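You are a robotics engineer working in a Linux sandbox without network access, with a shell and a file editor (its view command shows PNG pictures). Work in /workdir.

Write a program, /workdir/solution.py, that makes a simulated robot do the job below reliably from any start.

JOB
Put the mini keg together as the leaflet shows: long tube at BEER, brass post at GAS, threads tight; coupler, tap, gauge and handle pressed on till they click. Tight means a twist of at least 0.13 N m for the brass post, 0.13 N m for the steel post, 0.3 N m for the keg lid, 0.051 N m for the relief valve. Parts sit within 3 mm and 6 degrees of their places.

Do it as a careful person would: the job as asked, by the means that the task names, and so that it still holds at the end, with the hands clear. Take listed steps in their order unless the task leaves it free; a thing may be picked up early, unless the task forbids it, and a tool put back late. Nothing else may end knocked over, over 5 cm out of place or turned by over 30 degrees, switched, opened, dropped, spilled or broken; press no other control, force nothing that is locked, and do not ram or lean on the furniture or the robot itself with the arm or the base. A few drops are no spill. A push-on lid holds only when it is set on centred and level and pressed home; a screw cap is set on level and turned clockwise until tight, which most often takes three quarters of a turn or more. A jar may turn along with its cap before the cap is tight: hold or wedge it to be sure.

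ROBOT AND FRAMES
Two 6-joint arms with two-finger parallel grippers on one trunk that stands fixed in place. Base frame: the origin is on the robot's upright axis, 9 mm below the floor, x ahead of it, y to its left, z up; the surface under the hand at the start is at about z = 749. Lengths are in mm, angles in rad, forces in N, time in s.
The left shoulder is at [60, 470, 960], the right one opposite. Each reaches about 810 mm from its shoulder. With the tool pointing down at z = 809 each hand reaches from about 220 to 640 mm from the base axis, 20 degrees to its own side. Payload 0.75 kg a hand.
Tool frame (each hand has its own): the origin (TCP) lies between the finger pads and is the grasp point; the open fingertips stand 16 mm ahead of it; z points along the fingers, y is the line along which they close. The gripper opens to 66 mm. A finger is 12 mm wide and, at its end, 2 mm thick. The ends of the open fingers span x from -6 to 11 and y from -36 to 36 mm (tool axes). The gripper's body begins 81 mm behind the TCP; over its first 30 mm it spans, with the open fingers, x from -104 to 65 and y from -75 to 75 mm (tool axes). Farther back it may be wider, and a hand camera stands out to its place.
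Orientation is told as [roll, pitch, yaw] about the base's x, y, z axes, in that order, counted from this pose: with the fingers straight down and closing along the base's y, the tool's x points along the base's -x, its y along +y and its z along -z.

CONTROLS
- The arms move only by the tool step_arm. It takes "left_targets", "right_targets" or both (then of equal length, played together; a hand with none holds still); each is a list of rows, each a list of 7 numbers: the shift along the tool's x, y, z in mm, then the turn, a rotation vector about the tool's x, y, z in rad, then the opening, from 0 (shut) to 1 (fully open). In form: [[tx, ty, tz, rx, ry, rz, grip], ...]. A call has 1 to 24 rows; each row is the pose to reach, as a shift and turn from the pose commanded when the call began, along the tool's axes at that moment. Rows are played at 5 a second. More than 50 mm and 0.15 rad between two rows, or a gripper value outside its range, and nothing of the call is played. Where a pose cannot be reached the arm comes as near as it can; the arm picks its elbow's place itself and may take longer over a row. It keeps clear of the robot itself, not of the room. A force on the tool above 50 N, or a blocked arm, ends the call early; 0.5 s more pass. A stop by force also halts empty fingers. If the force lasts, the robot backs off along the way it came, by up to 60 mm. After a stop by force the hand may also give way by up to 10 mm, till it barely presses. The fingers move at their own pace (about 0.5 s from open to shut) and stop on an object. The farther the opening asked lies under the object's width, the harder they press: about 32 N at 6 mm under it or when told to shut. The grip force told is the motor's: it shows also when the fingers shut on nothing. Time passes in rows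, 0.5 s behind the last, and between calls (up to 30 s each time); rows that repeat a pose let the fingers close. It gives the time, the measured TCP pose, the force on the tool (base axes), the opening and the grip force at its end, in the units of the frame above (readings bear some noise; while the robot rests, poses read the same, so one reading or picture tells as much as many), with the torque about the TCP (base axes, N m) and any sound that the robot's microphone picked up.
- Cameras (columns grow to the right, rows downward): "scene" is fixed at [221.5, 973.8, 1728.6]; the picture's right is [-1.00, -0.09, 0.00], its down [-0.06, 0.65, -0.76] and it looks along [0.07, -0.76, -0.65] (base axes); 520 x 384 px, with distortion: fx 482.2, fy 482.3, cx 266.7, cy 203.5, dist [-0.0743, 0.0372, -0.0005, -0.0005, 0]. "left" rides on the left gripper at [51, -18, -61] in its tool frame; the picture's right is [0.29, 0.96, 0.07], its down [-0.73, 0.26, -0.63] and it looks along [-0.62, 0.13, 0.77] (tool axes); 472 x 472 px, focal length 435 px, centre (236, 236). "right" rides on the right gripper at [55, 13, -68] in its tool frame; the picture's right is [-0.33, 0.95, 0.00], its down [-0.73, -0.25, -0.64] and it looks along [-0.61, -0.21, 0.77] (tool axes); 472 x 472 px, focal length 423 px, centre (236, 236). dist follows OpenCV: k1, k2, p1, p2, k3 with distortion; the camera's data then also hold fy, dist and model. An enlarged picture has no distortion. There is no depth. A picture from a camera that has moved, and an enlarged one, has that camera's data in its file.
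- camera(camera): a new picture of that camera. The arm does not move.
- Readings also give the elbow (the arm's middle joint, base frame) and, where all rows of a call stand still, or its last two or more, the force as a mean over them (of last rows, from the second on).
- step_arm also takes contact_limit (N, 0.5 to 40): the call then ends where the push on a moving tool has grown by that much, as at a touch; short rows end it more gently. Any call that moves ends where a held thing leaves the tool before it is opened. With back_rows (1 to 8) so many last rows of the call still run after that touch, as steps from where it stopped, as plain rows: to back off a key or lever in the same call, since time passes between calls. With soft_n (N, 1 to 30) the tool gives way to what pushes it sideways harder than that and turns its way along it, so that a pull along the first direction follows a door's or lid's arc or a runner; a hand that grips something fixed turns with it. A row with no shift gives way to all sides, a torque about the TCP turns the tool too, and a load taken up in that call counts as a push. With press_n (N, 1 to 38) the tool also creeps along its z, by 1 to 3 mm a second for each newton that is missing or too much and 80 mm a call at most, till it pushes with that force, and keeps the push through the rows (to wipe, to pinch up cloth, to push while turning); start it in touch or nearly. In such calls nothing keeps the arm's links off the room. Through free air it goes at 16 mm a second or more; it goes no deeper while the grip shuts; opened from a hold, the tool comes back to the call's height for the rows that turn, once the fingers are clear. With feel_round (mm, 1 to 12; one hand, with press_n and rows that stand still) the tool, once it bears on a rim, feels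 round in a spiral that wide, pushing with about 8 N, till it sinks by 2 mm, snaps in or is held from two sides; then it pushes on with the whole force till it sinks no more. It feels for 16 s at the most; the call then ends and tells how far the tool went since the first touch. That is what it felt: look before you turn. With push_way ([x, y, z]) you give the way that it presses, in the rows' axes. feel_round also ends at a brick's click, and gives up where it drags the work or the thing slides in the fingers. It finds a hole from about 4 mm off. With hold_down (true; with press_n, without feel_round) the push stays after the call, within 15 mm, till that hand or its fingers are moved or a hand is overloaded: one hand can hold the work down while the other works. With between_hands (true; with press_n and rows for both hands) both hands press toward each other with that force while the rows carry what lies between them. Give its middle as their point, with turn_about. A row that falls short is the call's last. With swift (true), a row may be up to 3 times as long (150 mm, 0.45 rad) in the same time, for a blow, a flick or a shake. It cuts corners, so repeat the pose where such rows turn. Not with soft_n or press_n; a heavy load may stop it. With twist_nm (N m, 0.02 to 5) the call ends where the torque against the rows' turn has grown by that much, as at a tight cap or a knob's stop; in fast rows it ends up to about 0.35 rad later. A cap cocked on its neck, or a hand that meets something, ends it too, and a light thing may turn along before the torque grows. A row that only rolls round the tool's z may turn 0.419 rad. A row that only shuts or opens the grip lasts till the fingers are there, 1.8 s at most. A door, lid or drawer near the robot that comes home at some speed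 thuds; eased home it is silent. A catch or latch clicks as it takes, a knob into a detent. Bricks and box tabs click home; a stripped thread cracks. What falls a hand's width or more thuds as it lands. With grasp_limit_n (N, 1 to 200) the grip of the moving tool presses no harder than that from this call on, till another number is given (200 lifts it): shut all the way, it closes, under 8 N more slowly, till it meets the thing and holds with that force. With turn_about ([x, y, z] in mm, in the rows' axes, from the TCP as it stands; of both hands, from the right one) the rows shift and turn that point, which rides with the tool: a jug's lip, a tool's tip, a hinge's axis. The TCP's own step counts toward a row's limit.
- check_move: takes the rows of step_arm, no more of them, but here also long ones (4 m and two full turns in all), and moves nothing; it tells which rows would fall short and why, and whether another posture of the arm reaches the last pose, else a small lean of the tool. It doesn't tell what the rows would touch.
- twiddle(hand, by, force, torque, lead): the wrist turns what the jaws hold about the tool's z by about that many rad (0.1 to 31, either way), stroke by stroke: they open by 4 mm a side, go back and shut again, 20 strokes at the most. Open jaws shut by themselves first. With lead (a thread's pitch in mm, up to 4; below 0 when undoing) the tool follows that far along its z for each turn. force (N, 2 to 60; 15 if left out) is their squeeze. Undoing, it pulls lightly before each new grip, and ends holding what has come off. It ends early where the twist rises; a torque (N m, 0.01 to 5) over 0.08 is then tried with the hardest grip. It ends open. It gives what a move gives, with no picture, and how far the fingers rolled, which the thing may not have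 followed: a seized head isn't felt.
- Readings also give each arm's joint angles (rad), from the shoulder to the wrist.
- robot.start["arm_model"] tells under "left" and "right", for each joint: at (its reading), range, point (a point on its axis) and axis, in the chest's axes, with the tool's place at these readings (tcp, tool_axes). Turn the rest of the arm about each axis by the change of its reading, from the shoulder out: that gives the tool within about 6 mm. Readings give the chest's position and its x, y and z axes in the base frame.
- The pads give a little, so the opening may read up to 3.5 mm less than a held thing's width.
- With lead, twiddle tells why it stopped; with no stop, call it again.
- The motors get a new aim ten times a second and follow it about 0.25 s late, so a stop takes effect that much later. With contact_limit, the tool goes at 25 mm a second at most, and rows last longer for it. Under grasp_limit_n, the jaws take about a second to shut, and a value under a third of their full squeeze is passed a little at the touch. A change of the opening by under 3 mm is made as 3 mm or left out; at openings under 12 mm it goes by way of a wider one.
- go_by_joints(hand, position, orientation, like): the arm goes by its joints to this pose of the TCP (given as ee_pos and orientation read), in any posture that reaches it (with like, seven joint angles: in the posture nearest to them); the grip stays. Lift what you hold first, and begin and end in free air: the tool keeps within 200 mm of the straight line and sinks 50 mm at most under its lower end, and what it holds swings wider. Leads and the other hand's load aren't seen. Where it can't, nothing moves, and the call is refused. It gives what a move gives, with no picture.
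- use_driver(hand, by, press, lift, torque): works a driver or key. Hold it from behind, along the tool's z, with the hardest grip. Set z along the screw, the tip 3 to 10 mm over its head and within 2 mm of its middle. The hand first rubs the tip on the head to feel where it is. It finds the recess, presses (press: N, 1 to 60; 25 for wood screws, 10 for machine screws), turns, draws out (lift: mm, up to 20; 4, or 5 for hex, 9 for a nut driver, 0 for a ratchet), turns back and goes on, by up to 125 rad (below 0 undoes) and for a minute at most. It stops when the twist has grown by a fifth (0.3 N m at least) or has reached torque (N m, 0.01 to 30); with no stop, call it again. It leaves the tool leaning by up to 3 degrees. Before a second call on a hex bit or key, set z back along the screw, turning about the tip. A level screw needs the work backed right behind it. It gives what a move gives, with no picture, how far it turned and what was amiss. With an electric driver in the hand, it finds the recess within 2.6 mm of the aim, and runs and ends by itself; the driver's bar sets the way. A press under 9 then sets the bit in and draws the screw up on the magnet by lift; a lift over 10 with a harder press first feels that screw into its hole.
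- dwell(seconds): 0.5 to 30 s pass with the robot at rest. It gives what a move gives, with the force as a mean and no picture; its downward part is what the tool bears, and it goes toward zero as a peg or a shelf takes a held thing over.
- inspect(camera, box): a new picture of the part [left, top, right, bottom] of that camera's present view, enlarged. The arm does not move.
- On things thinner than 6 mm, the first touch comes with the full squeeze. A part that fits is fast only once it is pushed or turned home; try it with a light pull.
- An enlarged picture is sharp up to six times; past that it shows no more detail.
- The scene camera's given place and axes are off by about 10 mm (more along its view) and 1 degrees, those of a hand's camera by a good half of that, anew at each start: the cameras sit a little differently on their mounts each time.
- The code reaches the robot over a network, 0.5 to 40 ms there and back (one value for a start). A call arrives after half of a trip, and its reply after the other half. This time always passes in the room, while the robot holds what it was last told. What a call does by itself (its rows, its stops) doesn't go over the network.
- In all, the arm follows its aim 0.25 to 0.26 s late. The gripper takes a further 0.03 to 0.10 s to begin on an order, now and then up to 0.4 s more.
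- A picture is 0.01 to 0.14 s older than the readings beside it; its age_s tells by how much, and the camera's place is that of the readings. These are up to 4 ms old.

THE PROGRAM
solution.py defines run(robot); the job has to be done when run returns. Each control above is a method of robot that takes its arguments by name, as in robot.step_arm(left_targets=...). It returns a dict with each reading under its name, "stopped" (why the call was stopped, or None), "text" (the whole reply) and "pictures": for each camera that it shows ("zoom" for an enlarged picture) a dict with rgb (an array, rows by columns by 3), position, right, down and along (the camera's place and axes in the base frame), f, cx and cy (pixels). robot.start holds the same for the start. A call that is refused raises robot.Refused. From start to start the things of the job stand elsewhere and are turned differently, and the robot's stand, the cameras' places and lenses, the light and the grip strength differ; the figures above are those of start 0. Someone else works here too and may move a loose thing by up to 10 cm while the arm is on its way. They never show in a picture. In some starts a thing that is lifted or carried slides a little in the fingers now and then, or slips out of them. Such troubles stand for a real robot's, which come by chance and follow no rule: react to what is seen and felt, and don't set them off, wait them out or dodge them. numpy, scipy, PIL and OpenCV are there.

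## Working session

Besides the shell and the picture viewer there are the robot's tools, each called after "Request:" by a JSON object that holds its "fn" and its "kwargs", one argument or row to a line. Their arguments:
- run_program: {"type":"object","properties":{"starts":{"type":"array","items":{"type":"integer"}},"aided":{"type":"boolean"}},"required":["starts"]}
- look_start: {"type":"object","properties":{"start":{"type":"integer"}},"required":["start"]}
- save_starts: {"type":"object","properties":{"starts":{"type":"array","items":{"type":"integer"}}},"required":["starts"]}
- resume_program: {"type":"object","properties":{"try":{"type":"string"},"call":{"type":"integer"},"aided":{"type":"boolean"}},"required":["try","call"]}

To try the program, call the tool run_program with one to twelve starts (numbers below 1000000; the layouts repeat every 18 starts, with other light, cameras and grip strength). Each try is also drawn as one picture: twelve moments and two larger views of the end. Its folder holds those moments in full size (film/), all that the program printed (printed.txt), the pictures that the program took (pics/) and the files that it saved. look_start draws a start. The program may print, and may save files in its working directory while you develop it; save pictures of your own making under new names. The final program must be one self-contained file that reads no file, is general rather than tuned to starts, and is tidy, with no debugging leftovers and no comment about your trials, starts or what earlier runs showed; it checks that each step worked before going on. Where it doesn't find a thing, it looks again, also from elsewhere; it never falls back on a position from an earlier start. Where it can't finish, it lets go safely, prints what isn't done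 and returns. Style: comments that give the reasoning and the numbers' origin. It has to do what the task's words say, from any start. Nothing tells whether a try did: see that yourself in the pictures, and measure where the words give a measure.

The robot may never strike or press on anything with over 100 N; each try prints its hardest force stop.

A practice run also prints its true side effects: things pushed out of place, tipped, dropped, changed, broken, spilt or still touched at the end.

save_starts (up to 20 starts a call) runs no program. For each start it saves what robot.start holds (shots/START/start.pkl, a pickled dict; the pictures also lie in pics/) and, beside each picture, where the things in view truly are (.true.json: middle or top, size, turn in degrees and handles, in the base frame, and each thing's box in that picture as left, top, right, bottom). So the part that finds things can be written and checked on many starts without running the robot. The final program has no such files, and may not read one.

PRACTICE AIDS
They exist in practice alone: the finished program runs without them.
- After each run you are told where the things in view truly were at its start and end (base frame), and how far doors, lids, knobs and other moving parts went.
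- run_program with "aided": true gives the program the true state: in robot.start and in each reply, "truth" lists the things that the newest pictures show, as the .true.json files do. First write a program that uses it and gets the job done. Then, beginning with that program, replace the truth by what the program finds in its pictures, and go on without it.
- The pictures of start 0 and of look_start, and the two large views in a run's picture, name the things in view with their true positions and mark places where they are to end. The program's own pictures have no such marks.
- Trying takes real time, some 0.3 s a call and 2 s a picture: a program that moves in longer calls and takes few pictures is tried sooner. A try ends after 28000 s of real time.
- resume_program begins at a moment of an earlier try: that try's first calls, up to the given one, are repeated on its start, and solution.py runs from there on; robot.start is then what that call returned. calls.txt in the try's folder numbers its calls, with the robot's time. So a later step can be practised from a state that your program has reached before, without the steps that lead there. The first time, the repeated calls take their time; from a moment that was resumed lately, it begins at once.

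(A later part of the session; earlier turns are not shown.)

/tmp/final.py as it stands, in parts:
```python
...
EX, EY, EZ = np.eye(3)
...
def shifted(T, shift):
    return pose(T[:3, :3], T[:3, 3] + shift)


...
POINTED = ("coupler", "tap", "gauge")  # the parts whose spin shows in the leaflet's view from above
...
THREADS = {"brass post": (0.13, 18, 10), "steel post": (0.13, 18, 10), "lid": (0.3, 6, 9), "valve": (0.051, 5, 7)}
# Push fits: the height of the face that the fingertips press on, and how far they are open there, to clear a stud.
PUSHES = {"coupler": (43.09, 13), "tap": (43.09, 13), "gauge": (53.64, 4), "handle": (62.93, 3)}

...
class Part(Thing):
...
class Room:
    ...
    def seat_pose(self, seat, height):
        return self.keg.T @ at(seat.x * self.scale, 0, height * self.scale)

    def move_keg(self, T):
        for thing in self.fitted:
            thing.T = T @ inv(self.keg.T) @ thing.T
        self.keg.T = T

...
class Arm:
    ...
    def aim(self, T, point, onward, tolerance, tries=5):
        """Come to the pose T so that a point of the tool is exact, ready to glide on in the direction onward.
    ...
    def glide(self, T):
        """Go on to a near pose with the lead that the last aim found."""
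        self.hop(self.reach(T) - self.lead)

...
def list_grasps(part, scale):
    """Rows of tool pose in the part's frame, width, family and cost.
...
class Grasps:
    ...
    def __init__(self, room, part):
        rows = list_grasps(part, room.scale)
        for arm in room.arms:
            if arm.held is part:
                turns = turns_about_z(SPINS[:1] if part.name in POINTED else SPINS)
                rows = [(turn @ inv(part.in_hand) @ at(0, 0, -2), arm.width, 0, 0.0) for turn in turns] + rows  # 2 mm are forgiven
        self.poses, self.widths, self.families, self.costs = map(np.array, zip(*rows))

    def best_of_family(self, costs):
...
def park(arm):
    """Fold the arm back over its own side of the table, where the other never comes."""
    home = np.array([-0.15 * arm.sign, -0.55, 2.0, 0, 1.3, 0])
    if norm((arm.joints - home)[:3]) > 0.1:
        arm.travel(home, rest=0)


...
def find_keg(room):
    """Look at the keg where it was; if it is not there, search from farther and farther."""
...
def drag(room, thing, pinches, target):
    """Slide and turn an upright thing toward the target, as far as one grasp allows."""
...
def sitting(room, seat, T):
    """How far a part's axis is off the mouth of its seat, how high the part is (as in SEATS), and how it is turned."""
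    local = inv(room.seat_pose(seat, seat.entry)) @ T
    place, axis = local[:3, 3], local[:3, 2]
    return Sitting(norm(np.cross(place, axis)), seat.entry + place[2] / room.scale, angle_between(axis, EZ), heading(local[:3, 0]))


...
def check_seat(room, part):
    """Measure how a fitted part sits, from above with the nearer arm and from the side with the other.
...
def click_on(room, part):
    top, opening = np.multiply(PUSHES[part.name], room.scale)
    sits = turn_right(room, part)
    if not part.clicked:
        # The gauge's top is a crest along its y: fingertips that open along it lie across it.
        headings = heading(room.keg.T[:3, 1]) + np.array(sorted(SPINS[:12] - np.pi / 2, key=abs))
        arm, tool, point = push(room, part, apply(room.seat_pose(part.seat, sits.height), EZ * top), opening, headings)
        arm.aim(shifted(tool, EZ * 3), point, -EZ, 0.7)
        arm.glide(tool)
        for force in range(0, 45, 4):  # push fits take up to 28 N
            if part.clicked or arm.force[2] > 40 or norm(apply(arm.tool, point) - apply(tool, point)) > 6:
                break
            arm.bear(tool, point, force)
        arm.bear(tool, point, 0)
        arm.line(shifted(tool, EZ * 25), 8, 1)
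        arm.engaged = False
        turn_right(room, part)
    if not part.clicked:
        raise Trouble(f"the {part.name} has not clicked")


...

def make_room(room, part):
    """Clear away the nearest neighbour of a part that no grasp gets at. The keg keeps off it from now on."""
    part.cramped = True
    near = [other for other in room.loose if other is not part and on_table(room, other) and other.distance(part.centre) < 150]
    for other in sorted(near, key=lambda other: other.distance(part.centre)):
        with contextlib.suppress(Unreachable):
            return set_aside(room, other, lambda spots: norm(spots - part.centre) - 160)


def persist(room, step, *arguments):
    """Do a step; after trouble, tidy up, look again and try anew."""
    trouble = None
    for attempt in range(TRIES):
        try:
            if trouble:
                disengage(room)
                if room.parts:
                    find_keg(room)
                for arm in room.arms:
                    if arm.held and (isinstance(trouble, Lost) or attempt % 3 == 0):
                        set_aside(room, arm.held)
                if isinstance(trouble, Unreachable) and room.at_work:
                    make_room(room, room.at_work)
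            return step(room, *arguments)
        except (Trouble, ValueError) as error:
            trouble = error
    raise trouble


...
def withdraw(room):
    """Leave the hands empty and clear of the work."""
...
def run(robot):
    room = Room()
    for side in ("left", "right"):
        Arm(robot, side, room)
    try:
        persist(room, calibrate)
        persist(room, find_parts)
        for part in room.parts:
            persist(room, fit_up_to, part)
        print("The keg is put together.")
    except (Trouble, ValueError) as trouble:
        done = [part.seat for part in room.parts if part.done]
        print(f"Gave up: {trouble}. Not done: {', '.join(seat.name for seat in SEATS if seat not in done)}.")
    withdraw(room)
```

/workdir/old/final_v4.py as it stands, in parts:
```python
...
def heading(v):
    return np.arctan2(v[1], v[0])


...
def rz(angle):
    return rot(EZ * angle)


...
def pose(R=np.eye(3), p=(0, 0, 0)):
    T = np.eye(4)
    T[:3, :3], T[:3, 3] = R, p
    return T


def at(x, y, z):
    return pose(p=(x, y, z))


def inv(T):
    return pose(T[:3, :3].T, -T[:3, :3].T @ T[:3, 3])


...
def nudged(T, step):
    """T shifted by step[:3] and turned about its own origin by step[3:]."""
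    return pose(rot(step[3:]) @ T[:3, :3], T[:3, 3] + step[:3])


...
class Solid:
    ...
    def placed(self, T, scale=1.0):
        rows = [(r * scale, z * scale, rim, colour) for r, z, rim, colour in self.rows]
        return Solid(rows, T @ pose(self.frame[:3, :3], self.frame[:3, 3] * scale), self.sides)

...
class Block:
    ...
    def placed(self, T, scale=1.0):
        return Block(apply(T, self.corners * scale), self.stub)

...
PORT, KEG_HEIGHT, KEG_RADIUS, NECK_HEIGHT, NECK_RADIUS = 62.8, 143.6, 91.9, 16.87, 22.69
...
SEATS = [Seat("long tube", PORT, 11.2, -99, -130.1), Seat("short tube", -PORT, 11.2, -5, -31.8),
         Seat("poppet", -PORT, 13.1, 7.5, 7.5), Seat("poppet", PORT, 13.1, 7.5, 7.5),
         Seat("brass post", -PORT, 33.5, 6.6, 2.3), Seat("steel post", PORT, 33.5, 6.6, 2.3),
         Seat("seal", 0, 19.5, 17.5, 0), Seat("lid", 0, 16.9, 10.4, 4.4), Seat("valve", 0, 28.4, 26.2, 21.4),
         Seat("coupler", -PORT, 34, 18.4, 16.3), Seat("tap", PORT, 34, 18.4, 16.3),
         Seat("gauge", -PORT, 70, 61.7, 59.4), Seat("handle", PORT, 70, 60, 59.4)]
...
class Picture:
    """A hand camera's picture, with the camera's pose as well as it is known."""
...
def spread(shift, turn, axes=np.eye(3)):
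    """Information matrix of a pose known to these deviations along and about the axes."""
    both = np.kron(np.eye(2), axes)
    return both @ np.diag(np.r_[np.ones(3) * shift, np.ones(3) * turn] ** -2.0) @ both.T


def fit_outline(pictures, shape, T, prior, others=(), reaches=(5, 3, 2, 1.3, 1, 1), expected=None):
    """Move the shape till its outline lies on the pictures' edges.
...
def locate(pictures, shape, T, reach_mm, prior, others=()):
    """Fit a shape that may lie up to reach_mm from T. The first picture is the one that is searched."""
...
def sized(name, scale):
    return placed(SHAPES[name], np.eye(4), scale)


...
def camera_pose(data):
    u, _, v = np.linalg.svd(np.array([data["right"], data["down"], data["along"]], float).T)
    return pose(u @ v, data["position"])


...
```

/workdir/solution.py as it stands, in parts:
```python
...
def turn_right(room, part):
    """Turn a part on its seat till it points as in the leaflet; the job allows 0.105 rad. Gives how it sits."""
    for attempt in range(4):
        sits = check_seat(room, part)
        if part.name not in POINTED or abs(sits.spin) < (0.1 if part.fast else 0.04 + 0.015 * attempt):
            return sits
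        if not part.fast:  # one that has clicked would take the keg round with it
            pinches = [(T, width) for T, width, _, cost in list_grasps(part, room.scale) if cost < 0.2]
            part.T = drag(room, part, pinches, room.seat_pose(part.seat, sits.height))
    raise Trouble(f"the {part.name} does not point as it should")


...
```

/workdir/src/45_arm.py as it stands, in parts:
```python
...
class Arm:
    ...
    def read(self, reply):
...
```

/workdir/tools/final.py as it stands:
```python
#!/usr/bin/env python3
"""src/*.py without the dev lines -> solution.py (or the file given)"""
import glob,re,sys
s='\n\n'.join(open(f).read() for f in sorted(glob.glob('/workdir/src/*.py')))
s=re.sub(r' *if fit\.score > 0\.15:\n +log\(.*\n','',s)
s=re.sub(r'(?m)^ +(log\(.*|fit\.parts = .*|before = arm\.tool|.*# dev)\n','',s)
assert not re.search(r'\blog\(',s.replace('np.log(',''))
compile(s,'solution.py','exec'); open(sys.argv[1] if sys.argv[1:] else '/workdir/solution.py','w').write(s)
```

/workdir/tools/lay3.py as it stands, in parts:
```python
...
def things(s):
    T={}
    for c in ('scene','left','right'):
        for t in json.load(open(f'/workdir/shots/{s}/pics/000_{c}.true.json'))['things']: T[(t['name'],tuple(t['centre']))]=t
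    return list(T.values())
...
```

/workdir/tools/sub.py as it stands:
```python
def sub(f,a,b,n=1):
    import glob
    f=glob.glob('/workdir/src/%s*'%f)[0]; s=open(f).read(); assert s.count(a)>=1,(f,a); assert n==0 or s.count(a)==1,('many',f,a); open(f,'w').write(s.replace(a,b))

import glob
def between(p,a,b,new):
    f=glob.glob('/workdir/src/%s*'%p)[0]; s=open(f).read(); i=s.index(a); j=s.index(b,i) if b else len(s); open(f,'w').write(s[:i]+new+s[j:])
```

```bash
cd /workdir; cat /tmp/t2.py 2>/dev/null | head -50; grep -h -A200 "===== coupler" runs/047_start55/log.txt | sed -n '/push coupler/,/=====/p' | sed -E 's/  */ /g' | head -24; grep -h -A200 "===== coupler" runs/044_start37/log.txt | sed -n '/push coupler/,/=====/p' | sed -E 's/  */ /g' | head -20; grep -n "^class Picture" -A 30 src/*.py | cut -d- -f3-; grep -n "^def locate" -A 22 src/*.py | cut -d- -f3-;  grep -n "^def fit_outline" -A 8 src/*.py | cut -d- -f3-; grep -n "^def socket_body" -A 6 src/25*; sed -n 50,70p src/45*; sed -n 194,206p src/45*
```

```text
exec(open('/workdir/tools/ck2.py').read())
import re,multiprocessing as mp
log=lambda *a:None
def views(run,n):
    room,P=at_call(run,'p8',n); w1,n1,w2,n2=P(n-3,n-2,n-1,n)
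    return room,[(w1,n1),(w2,n2)]
def job(a):
    run,n,name=a
    room,pairs=views(run,n); part=next(p for p in room.parts if p.name==name); room.at_work=part; keg=room.keg
    room.fitted=[p for p in room.parts if p in room.things and room.over_seat(p)]
    for pair in pairs:
        for p in pair: cover_fingers(p,room.arms)
    wide,near=zip(*pairs); refit_keg(room,wide)
    for pair in pairs:
        own=fit_outline(pair,keg.shape,keg.T,spread(0.5,0.002),room.solids(keg.place,[keg]),(5,3,2,1.3,1))
        for p in pair if own.score>0.5 else (): p.camera=keg.T@inv(own.T)@p.camera
    f0=fit_on_seat(room,part,near); s0=sitting(room,part.seat,f0.T).spin; out=[]; t=time.time()
    others=room.solids(part.place,[part])
    rng=np.random.default_rng(n)
    for k in range(1):
        part.T=f0.T@pose(rz(rng.uniform(.3,2.7)*rng.choice([-1,1]))); f=fit_on_seat(room,part,near)
        out+=[f.score,wrap(sitting(room,part.seat,f.T).spin-s0),seated(room,part,f)]
    if name=='coupler' and n%2:
        part.T=f0.T; g=room.parts[11]; g.T=room.seat_pose(g.seat,g.seat.loose); out+=[fit_on_seat(room,g,near).score]
    return a,(f0.score,s0),np.array(out,float),time.time()-t
J=[]
for d in sorted(glob.glob('/workdir/runs/066_*')):
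    for l in open(d+'/log.txt'):
        m=re.match(r'#(\d+) \d+ +on seat (gauge|tap|coupler) (\S+).*\[(.*)\]',l)
        if m: J.append(((os.path.basename(d),int(m[1]),m[2]),float(m[3]),float(m[4].split()[3])))
cv2.setNumThreads(1)
for a,s1,sp in J[int(sys.argv[1])::2]:
    a,s,o,t=job(a); print(a[0][9:],a[1],a[2],'was %.2f now %.2f dspin %.3f'%(s1,s[0],wrap(s[1]-sp)),*o.round(3),'%.0fs'%t,flush=True)
#1206 1842 push coupler right 0.749 0.0 [0.861 0.458 1.201 0.033 1.427 0.508]
#1211 1854 aim [-0.36 1.951 4.57 ]
#1213 1856 aim [ 0.353 -1.096 -3.334]
#1215 1857 aim [ 0.002 -1.41 -2.706]
#1217 1859 aim [-0.211 -0.793 -0.728]
#1219 1860 aim [-0.236 0.658 0.467]
#1221 1862 bear 0 [ 0.482 -0.329 -0.51 ] [ 1.8 3. 12.5] False
#1222 1862 bear 4 [ 0.547 -0.428 -0.626] [ 1.6 3.4 15.2] False
#1223 1863 bear 8 [ 0.547 -0.427 -0.726] [ 0.8 1.8 16.2] False
#1224 1864 bear 12 [ 0.442 -0.39 -0.856] [ 2.1 1.8 19.2] False
#1225 1864 bear 16 [ 0.341 -0.583 -0.956] [ 3.3 4.2 23.9] False
#1226 1865 bear 20 [ 0.359 -0.577 -1.065] [ 1.8 3. 25.5] False
#1227 1866 bear 24 [ 0.343 -0.389 -1.056] [ 0.3 1.4 26.4] False
#1228 1866 >> go_by_joints None {'heard': 'snap'}
#1228 1866 bear 28 [ 0.018 -0.552 -2.175] [ 0.8 3.3 32.3] True
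#1237 1878 keg 0.776 174.454 [ 0.377 -0.243 0.011]
#1237 1878 on seat coupler 0.599 379.56 0.888 [ 0.054 16.191 0.002 -0.107]
#1237 1878 drag coupler right [-0.085 0.013 0. 0. 0.002 0.107] 1 1 tilt 0.0
#1241 1888 keg 0.918 72.482 [-0.234 0.27 -0.005]
#1243 1889 aim [0.057 0.356 0.191]
#1244 1890 in [ 0.633 -0.291 -0.359]
#1246 1893 squeeze coupler 27.6 28.564 [-0.402 0.3 -0.009]
#1247 1894 haul [ 0.135 0.072 -0.003 0. -0.001 -0.018] [-1. 0.6 2.3] [-0.03 -0.03 -0.19]
#1257 1903 keg 0.824 138.948 [ 0.023 -0.309 0.008]
#1151 1599 push coupler right 0.769 0.0 [0.86 0.467 1.187 0.034 1.432 0.483]
#1157 1613 aim [-0.452 0.273 0.352]
#1159 1614 bear 0 [ 0.543 0.159 -0.225] [2.1 3.3 8.8] False
#1160 1615 bear 4 [ 0.751 0.309 -0.367] [ 3.1 5.6 14.2] False
#1161 1616 bear 8 [ 0.679 0.262 -0.517] [ 0.9 2.6 16.1] False
#1162 1616 bear 12 [ 0.777 0.268 -0.618] [ 1.4 1.6 17.2] False
#1163 1617 bear 16 [ 0.677 0.168 -0.717] [ 2.2 5.2 23.5] False
#1164 1618 bear 20 [ 0.283 0.067 -1.016] [ 3.2 5.5 26.2] False
#1165 1619 bear 24 [ 0.281 -0.032 -1.216] [-0.3 1.5 27.3] False
#1166 1619 >> go_by_joints None {'heard': 'snap'}
#1166 1619 bear 28 [ 0.269 0.192 -2.127] [ 1.7 3.1 29.8] True
#1174 1627 keg 0.807 195.167 [ 0.437 -0.19 0.003]
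#1174 1627 on seat coupler 0.616 381.742 0.815 [ 0.188 16.122 0.002 0.077]
#1174 1627 drag coupler right [-0.189 -0.092 0. 0.001 0.002 -0.077] 1 1 tilt 0.175
#1177 1634 keg 0.872 55.365 [-0.112 -0.148 0. ]
#1179 1636 aim [-0.033 -0.005 0.16 ]
#1180 1636 in [ 0.171 -0.303 -0.509]
#1182 1639 squeeze coupler 27.4 28.601 [0.1 0.303 0.188]
#1183 1640 haul [ 0.29 0.443 -0.373 -0.001 0.002 0.013] [4.2 2.9 5.9] [-0.13 0.1 0.18]
#1193 1650 keg 0.865 172.809 [-0.223 0.369 -0.004]
src/30_picture.py:8:class Picture:
    """A hand camera's picture, with the camera's pose as well as it is known."""

    def __init__(self, data, camera):
        self.rgb, self.camera = data["rgb"], camera
        self.f = data["f"]
        self.centre = np.array([data["cx"], data["cy"]]) - 0.5  # counted from the first pixel's middle
        self.size = np.array(self.rgb.shape[1::-1])
        self.free = np.ones(self.rgb.shape[:2], np.uint8)  # 0 where a finger covers the view
        # Colour differences count double: mirror-like parts differ little from the wood in brightness.
        mix = np.float32([[0.33, 0.33, 0.33], [1, -1, 0], [0.5, 0.5, -1]])
        smooth = cv2.GaussianBlur(cv2.transform(self.rgb.astype(np.float32), mix), (0, 0), 1.0)
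        self.slopes = [cv2.Sobel(smooth, cv2.CV_32F, *order, scale=0.125) for order in ((1, 0), (0, 1))]
        self.logs = np.log(cv2.GaussianBlur(self.rgb.astype(np.float32), (0, 0), 1.2) + 8)
        self.cache = {}

    @property
    def eye(self):
        return self.camera[:3, 3]

    def project(self, points):
        local = apply(inv(self.camera), points)
        return local[..., :2] / np.maximum(local[..., 2:], 1.0) * self.f + self.centre

    def ray(self, pixels):
        flat = (np.asarray(pixels, float) - self.centre) / self.f
        return flat @ self.camera[:3, :2].T + self.camera[:3, 2]

    def on_level(self, pixels, z):
        ray = self.ray(pixels)
        return self.eye + ray * ((z - self.eye[2]) / np.minimum(ray[..., 2:], -0.02))
src/30_picture.py:182:def locate(pictures, shape, T, reach_mm, prior, others=()):
    """Fit a shape that may lie up to reach_mm from T. The first picture is the one that is searched."""
    first, best = pictures[0], Fit(T)
    cell = int(np.clip(reach_mm / first.mm_per_pixel(T[:3, 3]) / 10, 3, 6))
    for _, shift in slide(first, shape(first) if callable(shape) else shape, T, reach_mm, others, cell, keep=2):
        start = shifted(T, first.camera[:3, :2] @ shift * first.mm_per_pixel(T[:3, 3]))
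        best = max(best, refine(pictures, shape, start, prior, others, T), key=lambda fit: fit.score)
    return best
src/30_picture.py:123:def fit_outline(pictures, shape, T, prior, others=(), reaches=(5, 3, 2, 1.3, 1, 1), expected=None):
    """Move the shape till its outline lies on the pictures' edges.

    The search narrows over the rounds (reaches, in pixels). The prior holds the
    pose near the expected one in the directions that the pictures leave open.
    """
    expected = T if expected is None else expected
    result = Fit(T)
    for reach in reaches:
36:def socket_body(colour):
37-    return Solid([(10.78, 15, 0, "hole"), (10.78, 0, 1, colour), (15.1, 0, 0.7, colour), (15.1, 11.48, 0.5, colour),
38-                  (13.23, 11.48, 0, colour), (13.23, 18.78, 0.3, colour), (13.23, 40.18, 0.3, colour),
39-                  (10.46, 43.09, 0.3, colour), (3.75, 43.09, 0.3, "steel"), (3.75, 53, 0, "steel"),
40-                  (3.15, 53.64, 0.4, "steel"), (0, 53.64, 0, "steel")])
41-
42-
        self.mount = self.given_mount = inv(self.tool) @ camera_pose(self.lens)
        room.arms.append(self)

    def read(self, reply):
        side = self.side
        T = pose(Rotation.from_euler("xyz", reply[side + "_orientation"]).as_matrix() @ DOWN, reply[side + "_ee_pos"])
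        coarse = np.delete(reply[side + "_joint angles"], 2) * self.signs  # the pose is read more finely than these
        self.joints = self.ideal.nearest(T, coarse) if abs(coarse[4]) > 0.05 else coarse
        self.force, self.twist = np.array(reply[side + "_contact_force"]), -T[:3, 2] @ reply[side + "_torque"]
        self.width, self.reply = reply[side + "_grip_width"], reply
        if self.held:
            self.held.T = self.tool @ self.held.in_hand
        if self.room.at_work and "snap" in str(reply.get("heard")):
            self.room.at_work.fast = True

    @property
    def eye(self):
        return apply(self.tool, self.mount[:3, 3])

    @property
    def tool(self):
    def bear(self, T, point, force):
        """Press straight down with a point of the tool, keeping the pose T but for its height.

        The joints are springs, so each is commanded on by its share of the load. A command that just lies
        deeper would load them unevenly, and tilt the tool and shove the keg.
        """
        goal = self.reach(shifted(T, EZ * (apply(self.tool, point) - apply(T, point))))
        levers = self.levers(goal, point)
        self.reverse(np.where(np.abs(levers) > 0.03, np.sign(levers), self.way))
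        give = (self.joints - goal) * [0, 0, 0, 1, 1, 0]
        self.lead = self.lead + 0.5 * (give - np.clip(give, -0.008, 0.008))
        self.hop(goal - self.lead + force * levers / STIFFNESS)
```

```bash
cd /workdir; sed -n 152,177p src/45*; grep -n "^def lower" -A 28 src/65* | cut -d- -f2-; python3 - <<'E'
import glob,re,numpy as np
rows=[]
N=lambda s:[float(x) for x in re.findall(r'-?\d+\.?\d*(?:e-?\+?\d+)?',s)]
for f in sorted(glob.glob('runs/0[4-6]*/log.txt')):
    L=open(f).read().splitlines(); last={}; pend=None
    for i,l in enumerate(L):
        m=re.search(r'on seat (coupler|tap|gauge) (.*)',l)
        if m:
            n=N(m.group(2))
            if pend and pend[0]==m.group(1) and bears and aims:
                b=np.array(bears); a=np.array(aims)
                rows.append((abs(n[-1]-pend[1]),f[5:-8],pend[0],len(a),a[:,2].min(),np.abs(a[:,:2]).max(),len(b),b[0,6],b[0,3])); 
            pend=None
            last[m.group(1)]=n[-1]
        m=re.search(r' push (coupler|tap|gauge) (\w+) (\S+) (\S+)',l)
        if m and m.group(1) in last: pend=(m.group(1),last[m.group(1)],m.group(4)); bears=[]; aims=[]
        m=re.search(r' bear (.*)',l)
        if m and pend: bears.append(N(m.group(1))[:7])
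        m=re.search(r' aim (.*)',l)
        if m and pend: aims.append(N(m.group(1))[:3])
rows.sort(reverse=True)
print('dspin run part naim minz maxxy nbear F0 z0')
for r in rows[:14]: print('%.3f'%r[0],*r[1:])
print('by aim low z'); 
for r in sorted(rows,key=lambda r:r[4])[:8]: print('%.3f'%r[0],*r[1:])
print('by aim xy'); 
for r in sorted(rows,key=lambda r:-r[5])[:6]: print('%.3f'%r[0],*r[1:])
for name in ('coupler','tap','gauge'):
  for lo,hi in ((1,3),(4,5),(6,6),(7,7),(8,12)):
    v=[r[0] for r in rows if lo<=r[6]<=hi and r[2]==name]
    if v: print(name,'bears',lo,hi,len(v),'rms %.3f'%np.sqrt(np.mean(np.square(v))))
E
```

```text
    def aim(self, T, point, onward, tolerance, tries=5):
        """Come to the pose T so that a point of the tool is exact, ready to glide on in the direction onward.

        Every joint takes a run-up from the side it will come from, so its friction
        lags it alike each time, and the miss of one try corrects the next.
        """
        goal = self.reach(T)
        behind = self.chain.nearest(shifted(T, -3 * onward), goal)
        self.way = np.where(goal >= behind, 1, -1)
        self.lead = self.lag(goal, self.way)
        run_up = behind - self.way * 0.007 + self.lead - self.lag(goal, -self.way)
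        for attempt in range(tries):
            self.hop(run_up - self.lead)
            self.hop(goal - self.lead)
            miss = apply(self.tool, point) - apply(T, point)
            log("   aim", miss)
            if norm(miss - 0.6 * (miss @ onward) * onward) < tolerance:
                break
            if norm(miss) > 15:
                raise Trouble(f"something is in the {self.side} arm's way")
            self.lead = self.lead + np.clip(self.joints - goal, -0.02, 0.02) * (0.6 if attempt else 1.0)

    def glide(self, T):
        """Go on to a near pose with the lead that the last aim found."""
        self.hop(self.reach(T) - self.lead)

82:def lower(arm, tool, point, beyond):
    """Glide down to a pose, keeping a point of the tool on its line, and on by up to beyond till something holds it up."""
    goal, correction, wanted, forces = apply(tool, point), np.zeros(3), np.inf, [arm.force[2]]
    for count in range(30):
        miss = apply(arm.tool, point) - goal
        # Sticking joints alone can hold the arm back by several mm, but they don't read as an upward force.
        behind, push = miss[2] - wanted, arm.force[2] - np.median(forces)
        if miss[2] < 0.5 - beyond or behind > (0.5 if push > 4.5 else 3 if push > 2 else 5 if miss[2] < 1.5 else 10):
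            break
        forces.append(arm.force[2])
        if count and norm(miss[:2]) > 0.5:
            correction = np.clip(correction - 0.7 * miss * [1, 1, 0], -2, 2)
        wanted = min(wanted, miss[2]) - np.clip(min(miss[2], wanted), 2, 2 if behind > 2.5 else 5 if count < 5 else 20)
        arm.haul(shifted(tool, correction + EZ * wanted))
        log("   lower", apply(arm.tool, point) - goal, wanted, arm.force)
    return apply(arm.tool, point)[2] - goal[2]


def fit_in_hand(room, arm, pictures):
    """Measure how the part sits in the fingers, where it may have slid or swung about the pinch."""
    part, pinch = arm.held, apply(arm.tool, PINCH)
    others = room.solids(part.place, [part])
    for picture in pictures:
        cover_fingers(picture, room.arms, arm)
    best = Fit(part.T)
    soft = part.name == "seal"  # it also droops from the pinched place, by up to 0.2 rad
    prior = spread([2, 0.7, 2], 0.1 if soft else [0.03, 0.06, 0.03], arm.tool[:3, :3])
    for reach, swung in [(3, 0)] + [(3 if soft else 10, swung) for swung in (0, 0.2, -0.2, 0.4, -0.4, 0.6, -0.6, 0.8, -0.8)]:
        for droop in (0, 0.08, -0.08, 0.16, -0.16, 0.24, -0.24) if soft else [0]:
dspin run part naim minz maxxy nbear F0 z0
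0.121 047_start55 coupler 5 -3.334 1.951 8 12.5 -0.51
0.059 044_start37 coupler 1 0.352 0.452 8 8.8 -0.225
0.051 047_start60 coupler 1 0.282 0.466 4 3.5 0.047
0.049 044_start42 gauge 1 -1.026 0.245 7 2.6 -0.123
0.046 052_start65 gauge 1 0.152 0.336 7 1.2 -0.368
0.042 066_start119 tap 5 -3.368 2.701 7 9.9 -0.412
0.032 066_start123 coupler 1 0.397 0.402 7 4.1 -0.006
0.031 052_start78 coupler 1 0.227 0.521 7 2.8 -0.278
0.031 051_start73 gauge 1 0.219 0.166 2 2.7 -0.008
0.030 044_start40 coupler 2 -0.581 0.599 7 5.6 -0.385
0.029 051_start67 gauge 2 -0.632 0.679 2 7.6 -0.934
0.028 051_start71 gauge 2 -1.39 0.726 9 -0.6 -0.258
0.028 061_start87 gauge 1 0.368 0.418 7 3.0 -0.515
0.027 052_start74 gauge 1 -0.691 0.309 2 7.6 -0.997
by aim low z
0.019 061_start87 tap 5 -3.665 3.373 7 14.4 -0.657
0.022 052_start69 tap 5 -3.447 2.814 5 16.5 -0.454
0.015 047_start54 coupler 5 -3.443 1.504 6 7.1 -0.351
0.016 066_start123 tap 5 -3.371 2.537 6 16.5 -0.37
0.042 066_start119 tap 5 -3.368 2.701 7 9.9 -0.412
0.003 051_start67 coupler 5 -3.345 3.849 7 6.1 -0.267
0.121 047_start55 coupler 5 -3.334 1.951 8 12.5 -0.51
0.003 051_start68 tap 3 -1.647 0.631 2 5.5 -0.307
by aim xy
0.003 051_start67 coupler 5 -3.345 3.849 7 6.1 -0.267
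0.019 061_start87 tap 5 -3.665 3.373 7 14.4 -0.657
0.022 052_start69 tap 5 -3.447 2.814 5 16.5 -0.454
0.042 066_start119 tap 5 -3.368 2.701 7 9.9 -0.412
0.016 066_start123 tap 5 -3.371 2.537 6 16.5 -0.37
0.121 047_start55 coupler 5 -3.334 1.951 8 12.5 -0.51
coupler bears 1 3 4 rms 0.010
coupler bears 4 5 5 rms 0.024
coupler bears 6 6 12 rms 0.011
coupler bears 7 7 28 rms 0.014
coupler bears 8 12 15 rms 0.036
tap bears 1 3 7 rms 0.008
tap bears 4 5 9 rms 0.011
tap bears 6 6 13 rms 0.010
tap bears 7 7 25 rms 0.013
tap bears 8 12 8 rms 0.009
gauge bears 1 3 19 rms 0.016
gauge bears 4 5 12 rms 0.009
gauge bears 6 6 13 rms 0.007
gauge bears 7 7 16 rms 0.019
gauge bears 8 12 1 rms 0.028
```

```bash
cd /workdir; cat > /tmp/t3.py <<'E'
import json,time
exec(open('/workdir/old/final_v4.py').read())
np.set_printoptions(precision=3,suppress=True)
def P(n):
    d=json.load(open(f'/workdir/runs/073_start143/pics/{n}_zoom.json')); d['rgb']=cv2.imread(f'/workdir/runs/073_start143/pics/{n}_zoom.png')[:,:,::-1].copy()
    return Picture(d,camera_pose(d))
sc=np.hypot(33,125)/2/PORT
K=pose(rz(np.radians(-75)),(296,-32,816+(KEG_HEIGHT-NECK_HEIGHT)/2*sc))
seat=next(s for s in SEATS if s.name=='coupler')
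shape=sized('keg',sc)
for s in SEATS:
    if s.name in('lid','valve','steel post'): shape=shape+[x.placed(at(s.x*sc,0,s.home*sc)) for x in sized(s.name,sc)]
cs=sized('coupler',sc); S=at(seat.x*sc,0,(seat.home+.5)*sc)
shape=shape+[cs[0].placed(S)]
rng=np.random.default_rng(0)
for ns in ((1202,1204),(1231,1233)):
    near=[]
    for n in ns:
        w,z=P(n),P(n+1)
        f=locate([w],shape,K,25,spread(8,0.06),[])
        for k in range(14):
            g=fit_outline([w,z],shape,nudged(f.T,rng.normal(0,1,6)*[1.5,1.5,1.5,.02,.02,.02]*(k>0)),spread(5,0.05),[],(12,8,5,3,2,1.3,1))
            if k==0 or g.score>f.score: f=g
        z.camera=K@inv(f.T)@z.camera; near.append(z); print(n,'keg',round(f.score,2))
    for a in (-.05,0.05,.15,.25):
        f=fit_outline(near,cs,K@S@pose(rz(a)),spread(1,[0.03,0.03,0.3]),[],(12,8,5,3,2,1.3,1))
        own=fit_outline(near,cs[1:],f.T,spread(.3,.002),[cs[0].placed(f.T)],(2,1.3,1))
        print('  from',a,'spin %.3f score %.2f barb %.2f'%(heading((inv(K)@f.T)[:3,0]),f.score,own.score))
E
timeout 200 python3 /tmp/t3.py
```

```text
1202 keg 0.54
1204 keg 0.58
  from -0.05 spin -0.007 score 0.58 barb 0.53
  from 0.05 spin -0.007 score 0.58 barb 0.53
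  from 0.15 spin -0.007 score 0.58 barb 0.53
  from 0.25 spin 0.318 score 0.48 barb 0.11
1231 keg 0.59
1233 keg 0.6
  from -0.05 spin 0.114 score 0.59 barb 0.54
  from 0.05 spin 0.114 score 0.59 barb 0.54
  from 0.15 spin 0.114 score 0.59 barb 0.54
  from 0.25 spin 0.114 score 0.59 barb 0.54
```

```bash
cd /workdir; tail -8 runs/073_start147/calls.txt; sed -n 1,28p src/65*; sed -n 55,81p src/65*; grep -n "^def bring" -A 32 src/65* | cut -d- -f2-; grep -n "\.fast" src/* | cut -c1-170; for r in 066_start119 066_start123 061_start87; do echo $r; grep -h -A8 "push tap" runs/$r/log.txt | grep aim | sed -E 's/  */ /g' | head -5; grep -E "TROUBLE|CHECKPOINT p[89]|moved" runs/$r/log.txt | cut -c1-120; tail -1 runs/$r/printed.txt; done; for r in runs/066_*; do echo $r $(grep -c TROUBLE $r/log.txt) $(grep "CHECKPOINT p8" $r/log.txt) $(grep -E "bear .*True" $r/log.txt | awk '{print $4}'); done; sed -n 108,120p src/25*; grep -n "^STIFFNESS\|^LIFT" src/*
```

```text
1557 2246.1 s inspect
1558 2246.2 s inspect
1559 2246.2 s inspect
1560 2246.2 s inspect
1561 2266.0 s step_arm
1562 2270.9 s step_arm
1563 2272.3 s go_by_joints
1564 2275.9 s step_arm
# ---------------------------------------------------------------------------
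# Picking up, carrying and putting down.
# ---------------------------------------------------------------------------
SOFT_TOUCH = 5  # under 8 N the fingers close slowly, and don't jolt the keg


def approach(arm, tool, joints, opening, back=BACK_OFF):
    """Come to the back-off pose of a grasp."""
    park(other_arm(arm))
    arm.opening = opening
    arm.travel(arm.chain.nearest(tool @ at(0, 0, -back), joints))


def close_in(arm, tool, tolerance=0.8):
    """Go in along the fingers, making sure of the aim before they pass the part."""
    arm.engaged = True
    arm.aim(tool @ at(0, 0, -18), PINCH, tool[:3, 2], tolerance)
    for _ in range(3):  # a stretched arm takes a while to settle
        arm.glide(tool)
        miss = apply(arm.tool, PINCH) - apply(tool, PINCH)
        log("   in", miss)
        if miss @ tool[:3, 2] > -0.8:
            break
    if norm(miss) > 6:
        raise Trouble(f"something is in the {arm.side} fingers' way")
    arm.relax()


def look_again(room, arm, part, grasp):
    """A last look before a grasp, as the part may have been moved meanwhile. Gives its pose."""
    picture = arm.look(apply(part.T @ grasp, PINCH), 100)
    fit = locate([picture], part.shape, part.T, 5, spread([1, 1, 0.3], [0.01, 0.01, 0.03]), room.solids(part.centre, [part]))
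    log("relook", fit.score, fit.count, difference(fit.T, part.T))
    if fit.score < 0.28 or norm(apply(fit.T, part.middle) - part.centre) > 4:
        raise Trouble(f"the {part.name} is no longer where it was")
    return fit.T


def pick_up(room, part, move):
    arm = move.arm
    approach(arm, part.T @ move.grasp, move.postures[0], move.opening)
    part.T = look_again(room, arm, part, move.grasp)
    close_in(arm, part.T @ move.grasp)
    squeeze(arm, move.width, part.name, 10 if part.name == "seal" else 200)
    part.in_hand, arm.held = inv(arm.tool) @ part.T, part
    part.in_hand[1, 3] -= apply(part.in_hand @ move.grasp, PINCH)[1]  # the fingers centre it
    start = arm.tool
    arm.line(shifted(start, EZ * LIFT), 8)
    if arm.force[2] < -9:  # the heaviest part and the joints' friction read as 6 N
        arm.line(start, 8)
        let_go(arm)
        raise Trouble(f"the {part.name} is caught on something")
    arm.engaged = False


179:def bring(room, part, goals, rise, deliver):
    """Get the part into a hand that can take it to one of the goals, and deliver it there."""
    for _ in range(6):
        if part.in_hand is None and not (part in room.things and (part.perched or examine(room, part))):
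            find_keg(room)
            survey(room)
            if not (part in room.things and examine(room, part)):
                raise Trouble(f"the {part.name} is not found")
        part.perched = False
        part.fast &= room.over_seat(part)
        if part.fast:  # lifted, it would take the keg along
            raise Trouble(f"the {part.name} is fast, but seems out of place")
        move = Move(room, part, goals(), rise)
        if part.in_hand is None:
            with part.trying(move.arm, part.T @ move.grasp):
                pick_up(room, part, move)
        with part.trying(move.arm, move.target @ move.grasp):
            (deliver if move.final else put_down)(room, part, move)
        if move.final:
            return
    raise Trouble(f"the {part.name} gets no nearer to its place")


def set_aside(room, part, keep_off=None):
    bring(room, part, lambda: table_poses(part, free_spots(room, part, 6, keep_off)), LIFT, put_down)


def drag(room, thing, pinches, target, walk=False):
    """Slide and turn an upright thing toward the target, as far as one grasp allows.

    To walk it is to twist it to and fro on the way. Its foot then slips anyway, some three times as far round
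    as onward, so that friction leaves only about a fifth of the pull that would tip it.
    """
src/40_room.py:49:        self.fast = False  # whether it has clicked, or been turned onto its thread
src/45_arm.py:63:            self.room.at_work.fast = True
src/65_handling.py:188:        part.fast &= room.over_seat(part)
src/65_handling.py:189:        if part.fast:  # lifted, it would take the keg along
src/72_fastening.py:45:        part.fast = True
src/72_fastening.py:98:        if part.name not in POINTED or abs(sits.spin) < (0.1 if part.fast else 0.04 + 0.015 * attempt):
src/72_fastening.py:100:        if not part.fast:  # one that has clicked would take the keg round with it
src/72_fastening.py:109:    if not part.fast:
src/72_fastening.py:116:            if part.fast or arm.force[2] > 40 or norm(apply(arm.tool, point) - apply(tool, point)) > 6:
src/72_fastening.py:119:            log("   bear", force, apply(arm.tool, point) - apply(tool, point), arm.force, part.fast)
src/72_fastening.py:124:    if not part.fast:
066_start119
#1407 1998 aim [2.701 0.309 6.782]
#1409 1999 aim [-1.734 -0.345 -3.368]
#1411 2001 aim [-0.518 -0.174 -3.253]
#1413 2002 aim [-1.652 -0.132 -1.987]
#1415 2004 aim [-0.378 -0.033 -1.198]
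#1253 1797 CHECKPOINT p8 1253
#1353 1922 CHECKPOINT p9 1353
calls 1635 clock 2286.3 cpu 259 wall 3138
066_start123
#1307 1880 aim [-0.421 -2.537 7.529]
#1309 1882 aim [ 0.363 -1.531 7.168]
#1311 1883 aim [-0.579 0.883 -3.371]
#1313 1885 aim [-0.361 0.344 -3.215]
#1315 1886 aim [ 0.311 0.768 -3.371]
#1126 1630 CHECKPOINT p8 1126
#1231 1782 CHECKPOINT p9 1231
calls 1512 clock 2129.1 cpu 246 wall 2891
061_start87
#1336 1890 aim [-0.999 -3.373 7.484]
#1338 1891 aim [-0.995 -1.418 7.093]
#1340 1893 aim [ 0.162 2.6 -3.393]
#1342 1894 aim [ 0.524 0.917 -3.665]
#1344 1896 aim [ 0.511 0.977 -3.543]
#1159 1659 CHECKPOINT p8 1159
#1258 1781 CHECKPOINT p9 1258
calls 1568 clock 2148.1 cpu 292 wall 2840
runs/066_start112 0 #1253 1975 CHECKPOINT p8 1253 28 12 4 12
runs/066_start115 0 #1200 1636 CHECKPOINT p8 1200 28 24 12 4
runs/066_start116 0 #1215 1796 CHECKPOINT p8 1215 28 20 16 8
runs/066_start117 0 #1244 1788 CHECKPOINT p8 1244 16 20 8 4
runs/066_start118 0 #1101 1590 CHECKPOINT p8 1101 24 20 24 16
runs/066_start119 0 #1253 1797 CHECKPOINT p8 1253 24 24 16 16
runs/066_start120 0 #1128 1662 CHECKPOINT p8 1128 20 24 20 4
runs/066_start121 2 #1299 1788 CHECKPOINT p8 1299 24 20 24 20
runs/066_start122 0 #1168 1717 CHECKPOINT p8 1168 20 20 24 8
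runs/066_start123 0 #1126 1630 CHECKPOINT p8 1126 24 20 12 16
runs/066_start124 1 #1266 1910 CHECKPOINT p8 1266 20 28 4 20
runs/066_start125 4 #1435 2052 CHECKPOINT p8 1435 4 24 20 16

# The leaflet's steps. Each seat has its x on the keg and three heights of the part's origin over the keg's top: where
# it first meets its seat, where the fingers let it go, and where it ends once it has dropped, been screwed or clicked.
# A pointed part is let go 1 mm short of its catch, as it can't be turned right once it has clicked.
Seat = collections.namedtuple("Seat", "name x entry loose home")
SEATS = [Seat("long tube", PORT, 11.2, -99, -130.1), Seat("short tube", -PORT, 11.2, -5, -31.8),
         Seat("poppet", -PORT, 13.1, 7.5, 7.5), Seat("poppet", PORT, 13.1, 7.5, 7.5),
         Seat("brass post", -PORT, 33.5, 6.6, 2.3), Seat("steel post", PORT, 33.5, 6.6, 2.3),
         Seat("seal", 0, 19.5, 17.5, 0), Seat("lid", 0, 16.9, 10.4, 4.4), Seat("valve", 0, 28.4, 26.2, 21.4),
         Seat("coupler", -PORT, 34, 18.4, 16.3), Seat("tap", PORT, 34, 18.4, 16.3),
         Seat("gauge", -PORT, 70, 61.7, 59.4), Seat("handle", PORT, 70, 60, 59.4)]
# Threads: the twist that the job asks for (N m), the squeeze (N) for running it down, and the fingertips' height on the
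# part with its width there, for running it down and for tightening it. Pads slip on a post's barrel, not on its hexagon.
src/45_arm.py:4:STIFFNESS = np.array([70, 300, 300, 12, 45, 10])  # N m a radian, from the torques read against the joints' lags
src/60_grasps.py:7:LIFT = 45.0  # clears the rack, which is up to 33 mm high
```

```bash
cd /workdir; cp -r src old/src_v4; grep -n "^class .*Trouble\|^class NoWay" -A1 src/*.py | head -20; grep -n "def move_keg" -A 7 src/40*; grep -n "PUSHES" src/*; python3 - <<'E'
exec(open('tools/sub.py').read())
sub('25','''# Push fits: the height of the face that the fingertips press on, and how far they are open there, to clear a stud.
PUSHES = {"coupler": (43.09, 13), "tap": (43.09, 13), "gauge": (53.64, 4), "handle": (62.93, 3)}''',
'''# Push fits: the height of the face that the fingertips press on, that of a stud on it, and their opening, which clears it.
PUSHES = {"coupler": (43.09, 10.55, 13), "tap": (43.09, 10.55, 13), "gauge": (53.64, 0, 4), "handle": (62.93, 0, 3)}''')
sub('72','''    top, opening = np.multiply''','''    top, stud, opening = np.multiply''')
sub('72','''        arm.aim(shifted(tool, EZ * 3), point, -EZ, 0.7)
        arm.glide(tool)
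''','''        arm.aim(shifted(tool, EZ * (stud + 3)), point, -EZ, 0.7)  # aiming sways the fingers, which must not knock the stud
        for height in np.linspace(stud, 0, int(stud / 3) + 1):
            arm.glide(shifted(tool, EZ * height))
''')
sub('72','''    """Turn a part on its seat till it points as in the leaflet; the job allows 0.105 rad. Gives how it sits."""
    for attempt in range(4):
        sits = check_seat(room, part)
        if part.name not in POINTED or abs(sits.spin) < (0.1 if part.fast else 0.04 + 0.015 * attempt):
            return sits
        if not part.fast:  # one that has clicked would take the keg round with it
            pinches = [(T, width) for T, width, _, cost in list_grasps(part, room.scale) if cost < 0.2]
            part.T = drag(room, part, pinches, room.seat_pose(part.seat, sits.height))
''','''    """Turn a part on its seat till it points as in the leaflet, well within the job's 0.105 rad. Gives how it sits.

    One that has clicked is only measured, as it would take the keg round with it.
    """
    for attempt in range(4):
        sits = check_seat(room, part)
        if part.fast or part.name not in POINTED or abs(sits.spin) < 0.04 + 0.015 * attempt:
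            return sits
        pinches = [(T, width) for T, width, _, cost in list_grasps(part, room.scale) if cost < 0.2]
        part.T = drag(room, part, pinches, room.seat_pose(part.seat, sits.height))
''')
sub('80','''def make_room(room, part):''','''def park_both(room):
    for arm in room.arms * 2:  # a second round, as one arm may have barred the other's way
        with contextlib.suppress(Trouble):
            park(arm)


def make_room(room, part):''')
sub('80','''                if room.parts:
                    find_keg(room)
''','''                if room.parts:
                    if isinstance(trouble, NoWay):
                        park_both(room)
                    find_keg(room)
''')
sub('80','''    for arm in room.arms:
        with contextlib.suppress(Trouble):
            park(arm)


def run(robot):''','''    park_both(room)


def shortfalls(room):
    """What is not as the job asks."""
    done = [part for part in room.parts if part.done]
    askew = [part for part in done if part.name in POINTED and abs(sitting(room, part.seat, part.T).spin) > np.radians(6)]
    return [seat.name for seat in SEATS if all(part.seat != seat for part in done)] + [
        f"the {part.name} has clicked on more than 6 degrees askew" for part in askew]


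def run(robot):''')
sub('80','''        print("The keg is put together.")
    except (Trouble, ValueError) as trouble:
        done = [part.seat for part in room.parts if part.done]
        print(f"Gave up: {trouble}. Not done: {', '.join(seat.name for seat in SEATS if seat not in done)}.")
    finally:
        withdraw(room)''','''    except (Trouble, ValueError) as trouble:
        print(f"Gave up: {trouble}.")
    finally:
        withdraw(room)
    left = shortfalls(room)
    print(f"Not done: {', '.join(left)}." if left else "The keg is put together.")''')
E
python3 tools/final.py; cp solution.py old/final_v5.py; diff old/final_v4.py old/final_v5.py | grep -c '^[<>]'; python3 - <<'E'
exec(open('/workdir/solution.py').read())
room=Room(); print(shortfalls(room))
room.parts=[Part(s,room.scale) for s in SEATS]
for p in room.parts: p.done=True; p.T=room.seat_pose(p.seat,p.seat.home); room.fitted.append(p); room.things.append(p)
room.move_keg(pose(rz(1.0),(300,20,900))); print(shortfalls(room))
room.parts[9].T=room.parts[9].T@pose(rz(.12)); room.parts[12].done=False; print(shortfalls(room))
E
```

```text
src/40_room.py:7:class Trouble(Exception):
src/40_room.py-8-    """A step did not work."""
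--
src/40_room.py:11:class Lost(Trouble):
src/40_room.py-12-    """A part is not in the fingers as it should be."""
--
src/40_room.py:15:class NoWay(Trouble):
src/40_room.py-16-    """An arm finds no free way to a posture."""
--
src/40_room.py:19:class Unreachable(Trouble):
src/40_room.py-20-    """No grasp brings a part to where it should go."""
126:    def move_keg(self, T):
127-        for thing in self.fitted:
128-            thing.T = T @ inv(self.keg.T) @ thing.T
129-        self.keg.T = T
130-
131-    def clearance(self, balls, ignore=(), enough=60.0):
132-        """For each set of balls, the smallest distance to the table and to what is not in a hand."""
133-        gaps = np.minimum(balls[..., 2] - balls[..., 3] - self.table, enough) if "table" not in ignore else (
src/25_parts.py:125:PUSHES = {"coupler": (43.09, 13), "tap": (43.09, 13), "gauge": (53.64, 4), "handle": (62.93, 3)}
src/72_fastening.py:107:    top, opening = np.multiply(PUSHES[part.name], room.scale)
src/72_fastening.py:157:    elif part.name in PUSHES:
49
['long tube', 'short tube', 'poppet', 'poppet', 'brass post', 'steel post', 'seal', 'lid', 'valve', 'coupler', 'tap', 'gauge', 'handle']
[]
['handle', 'the coupler has clicked on more than 6 degrees askew']
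```

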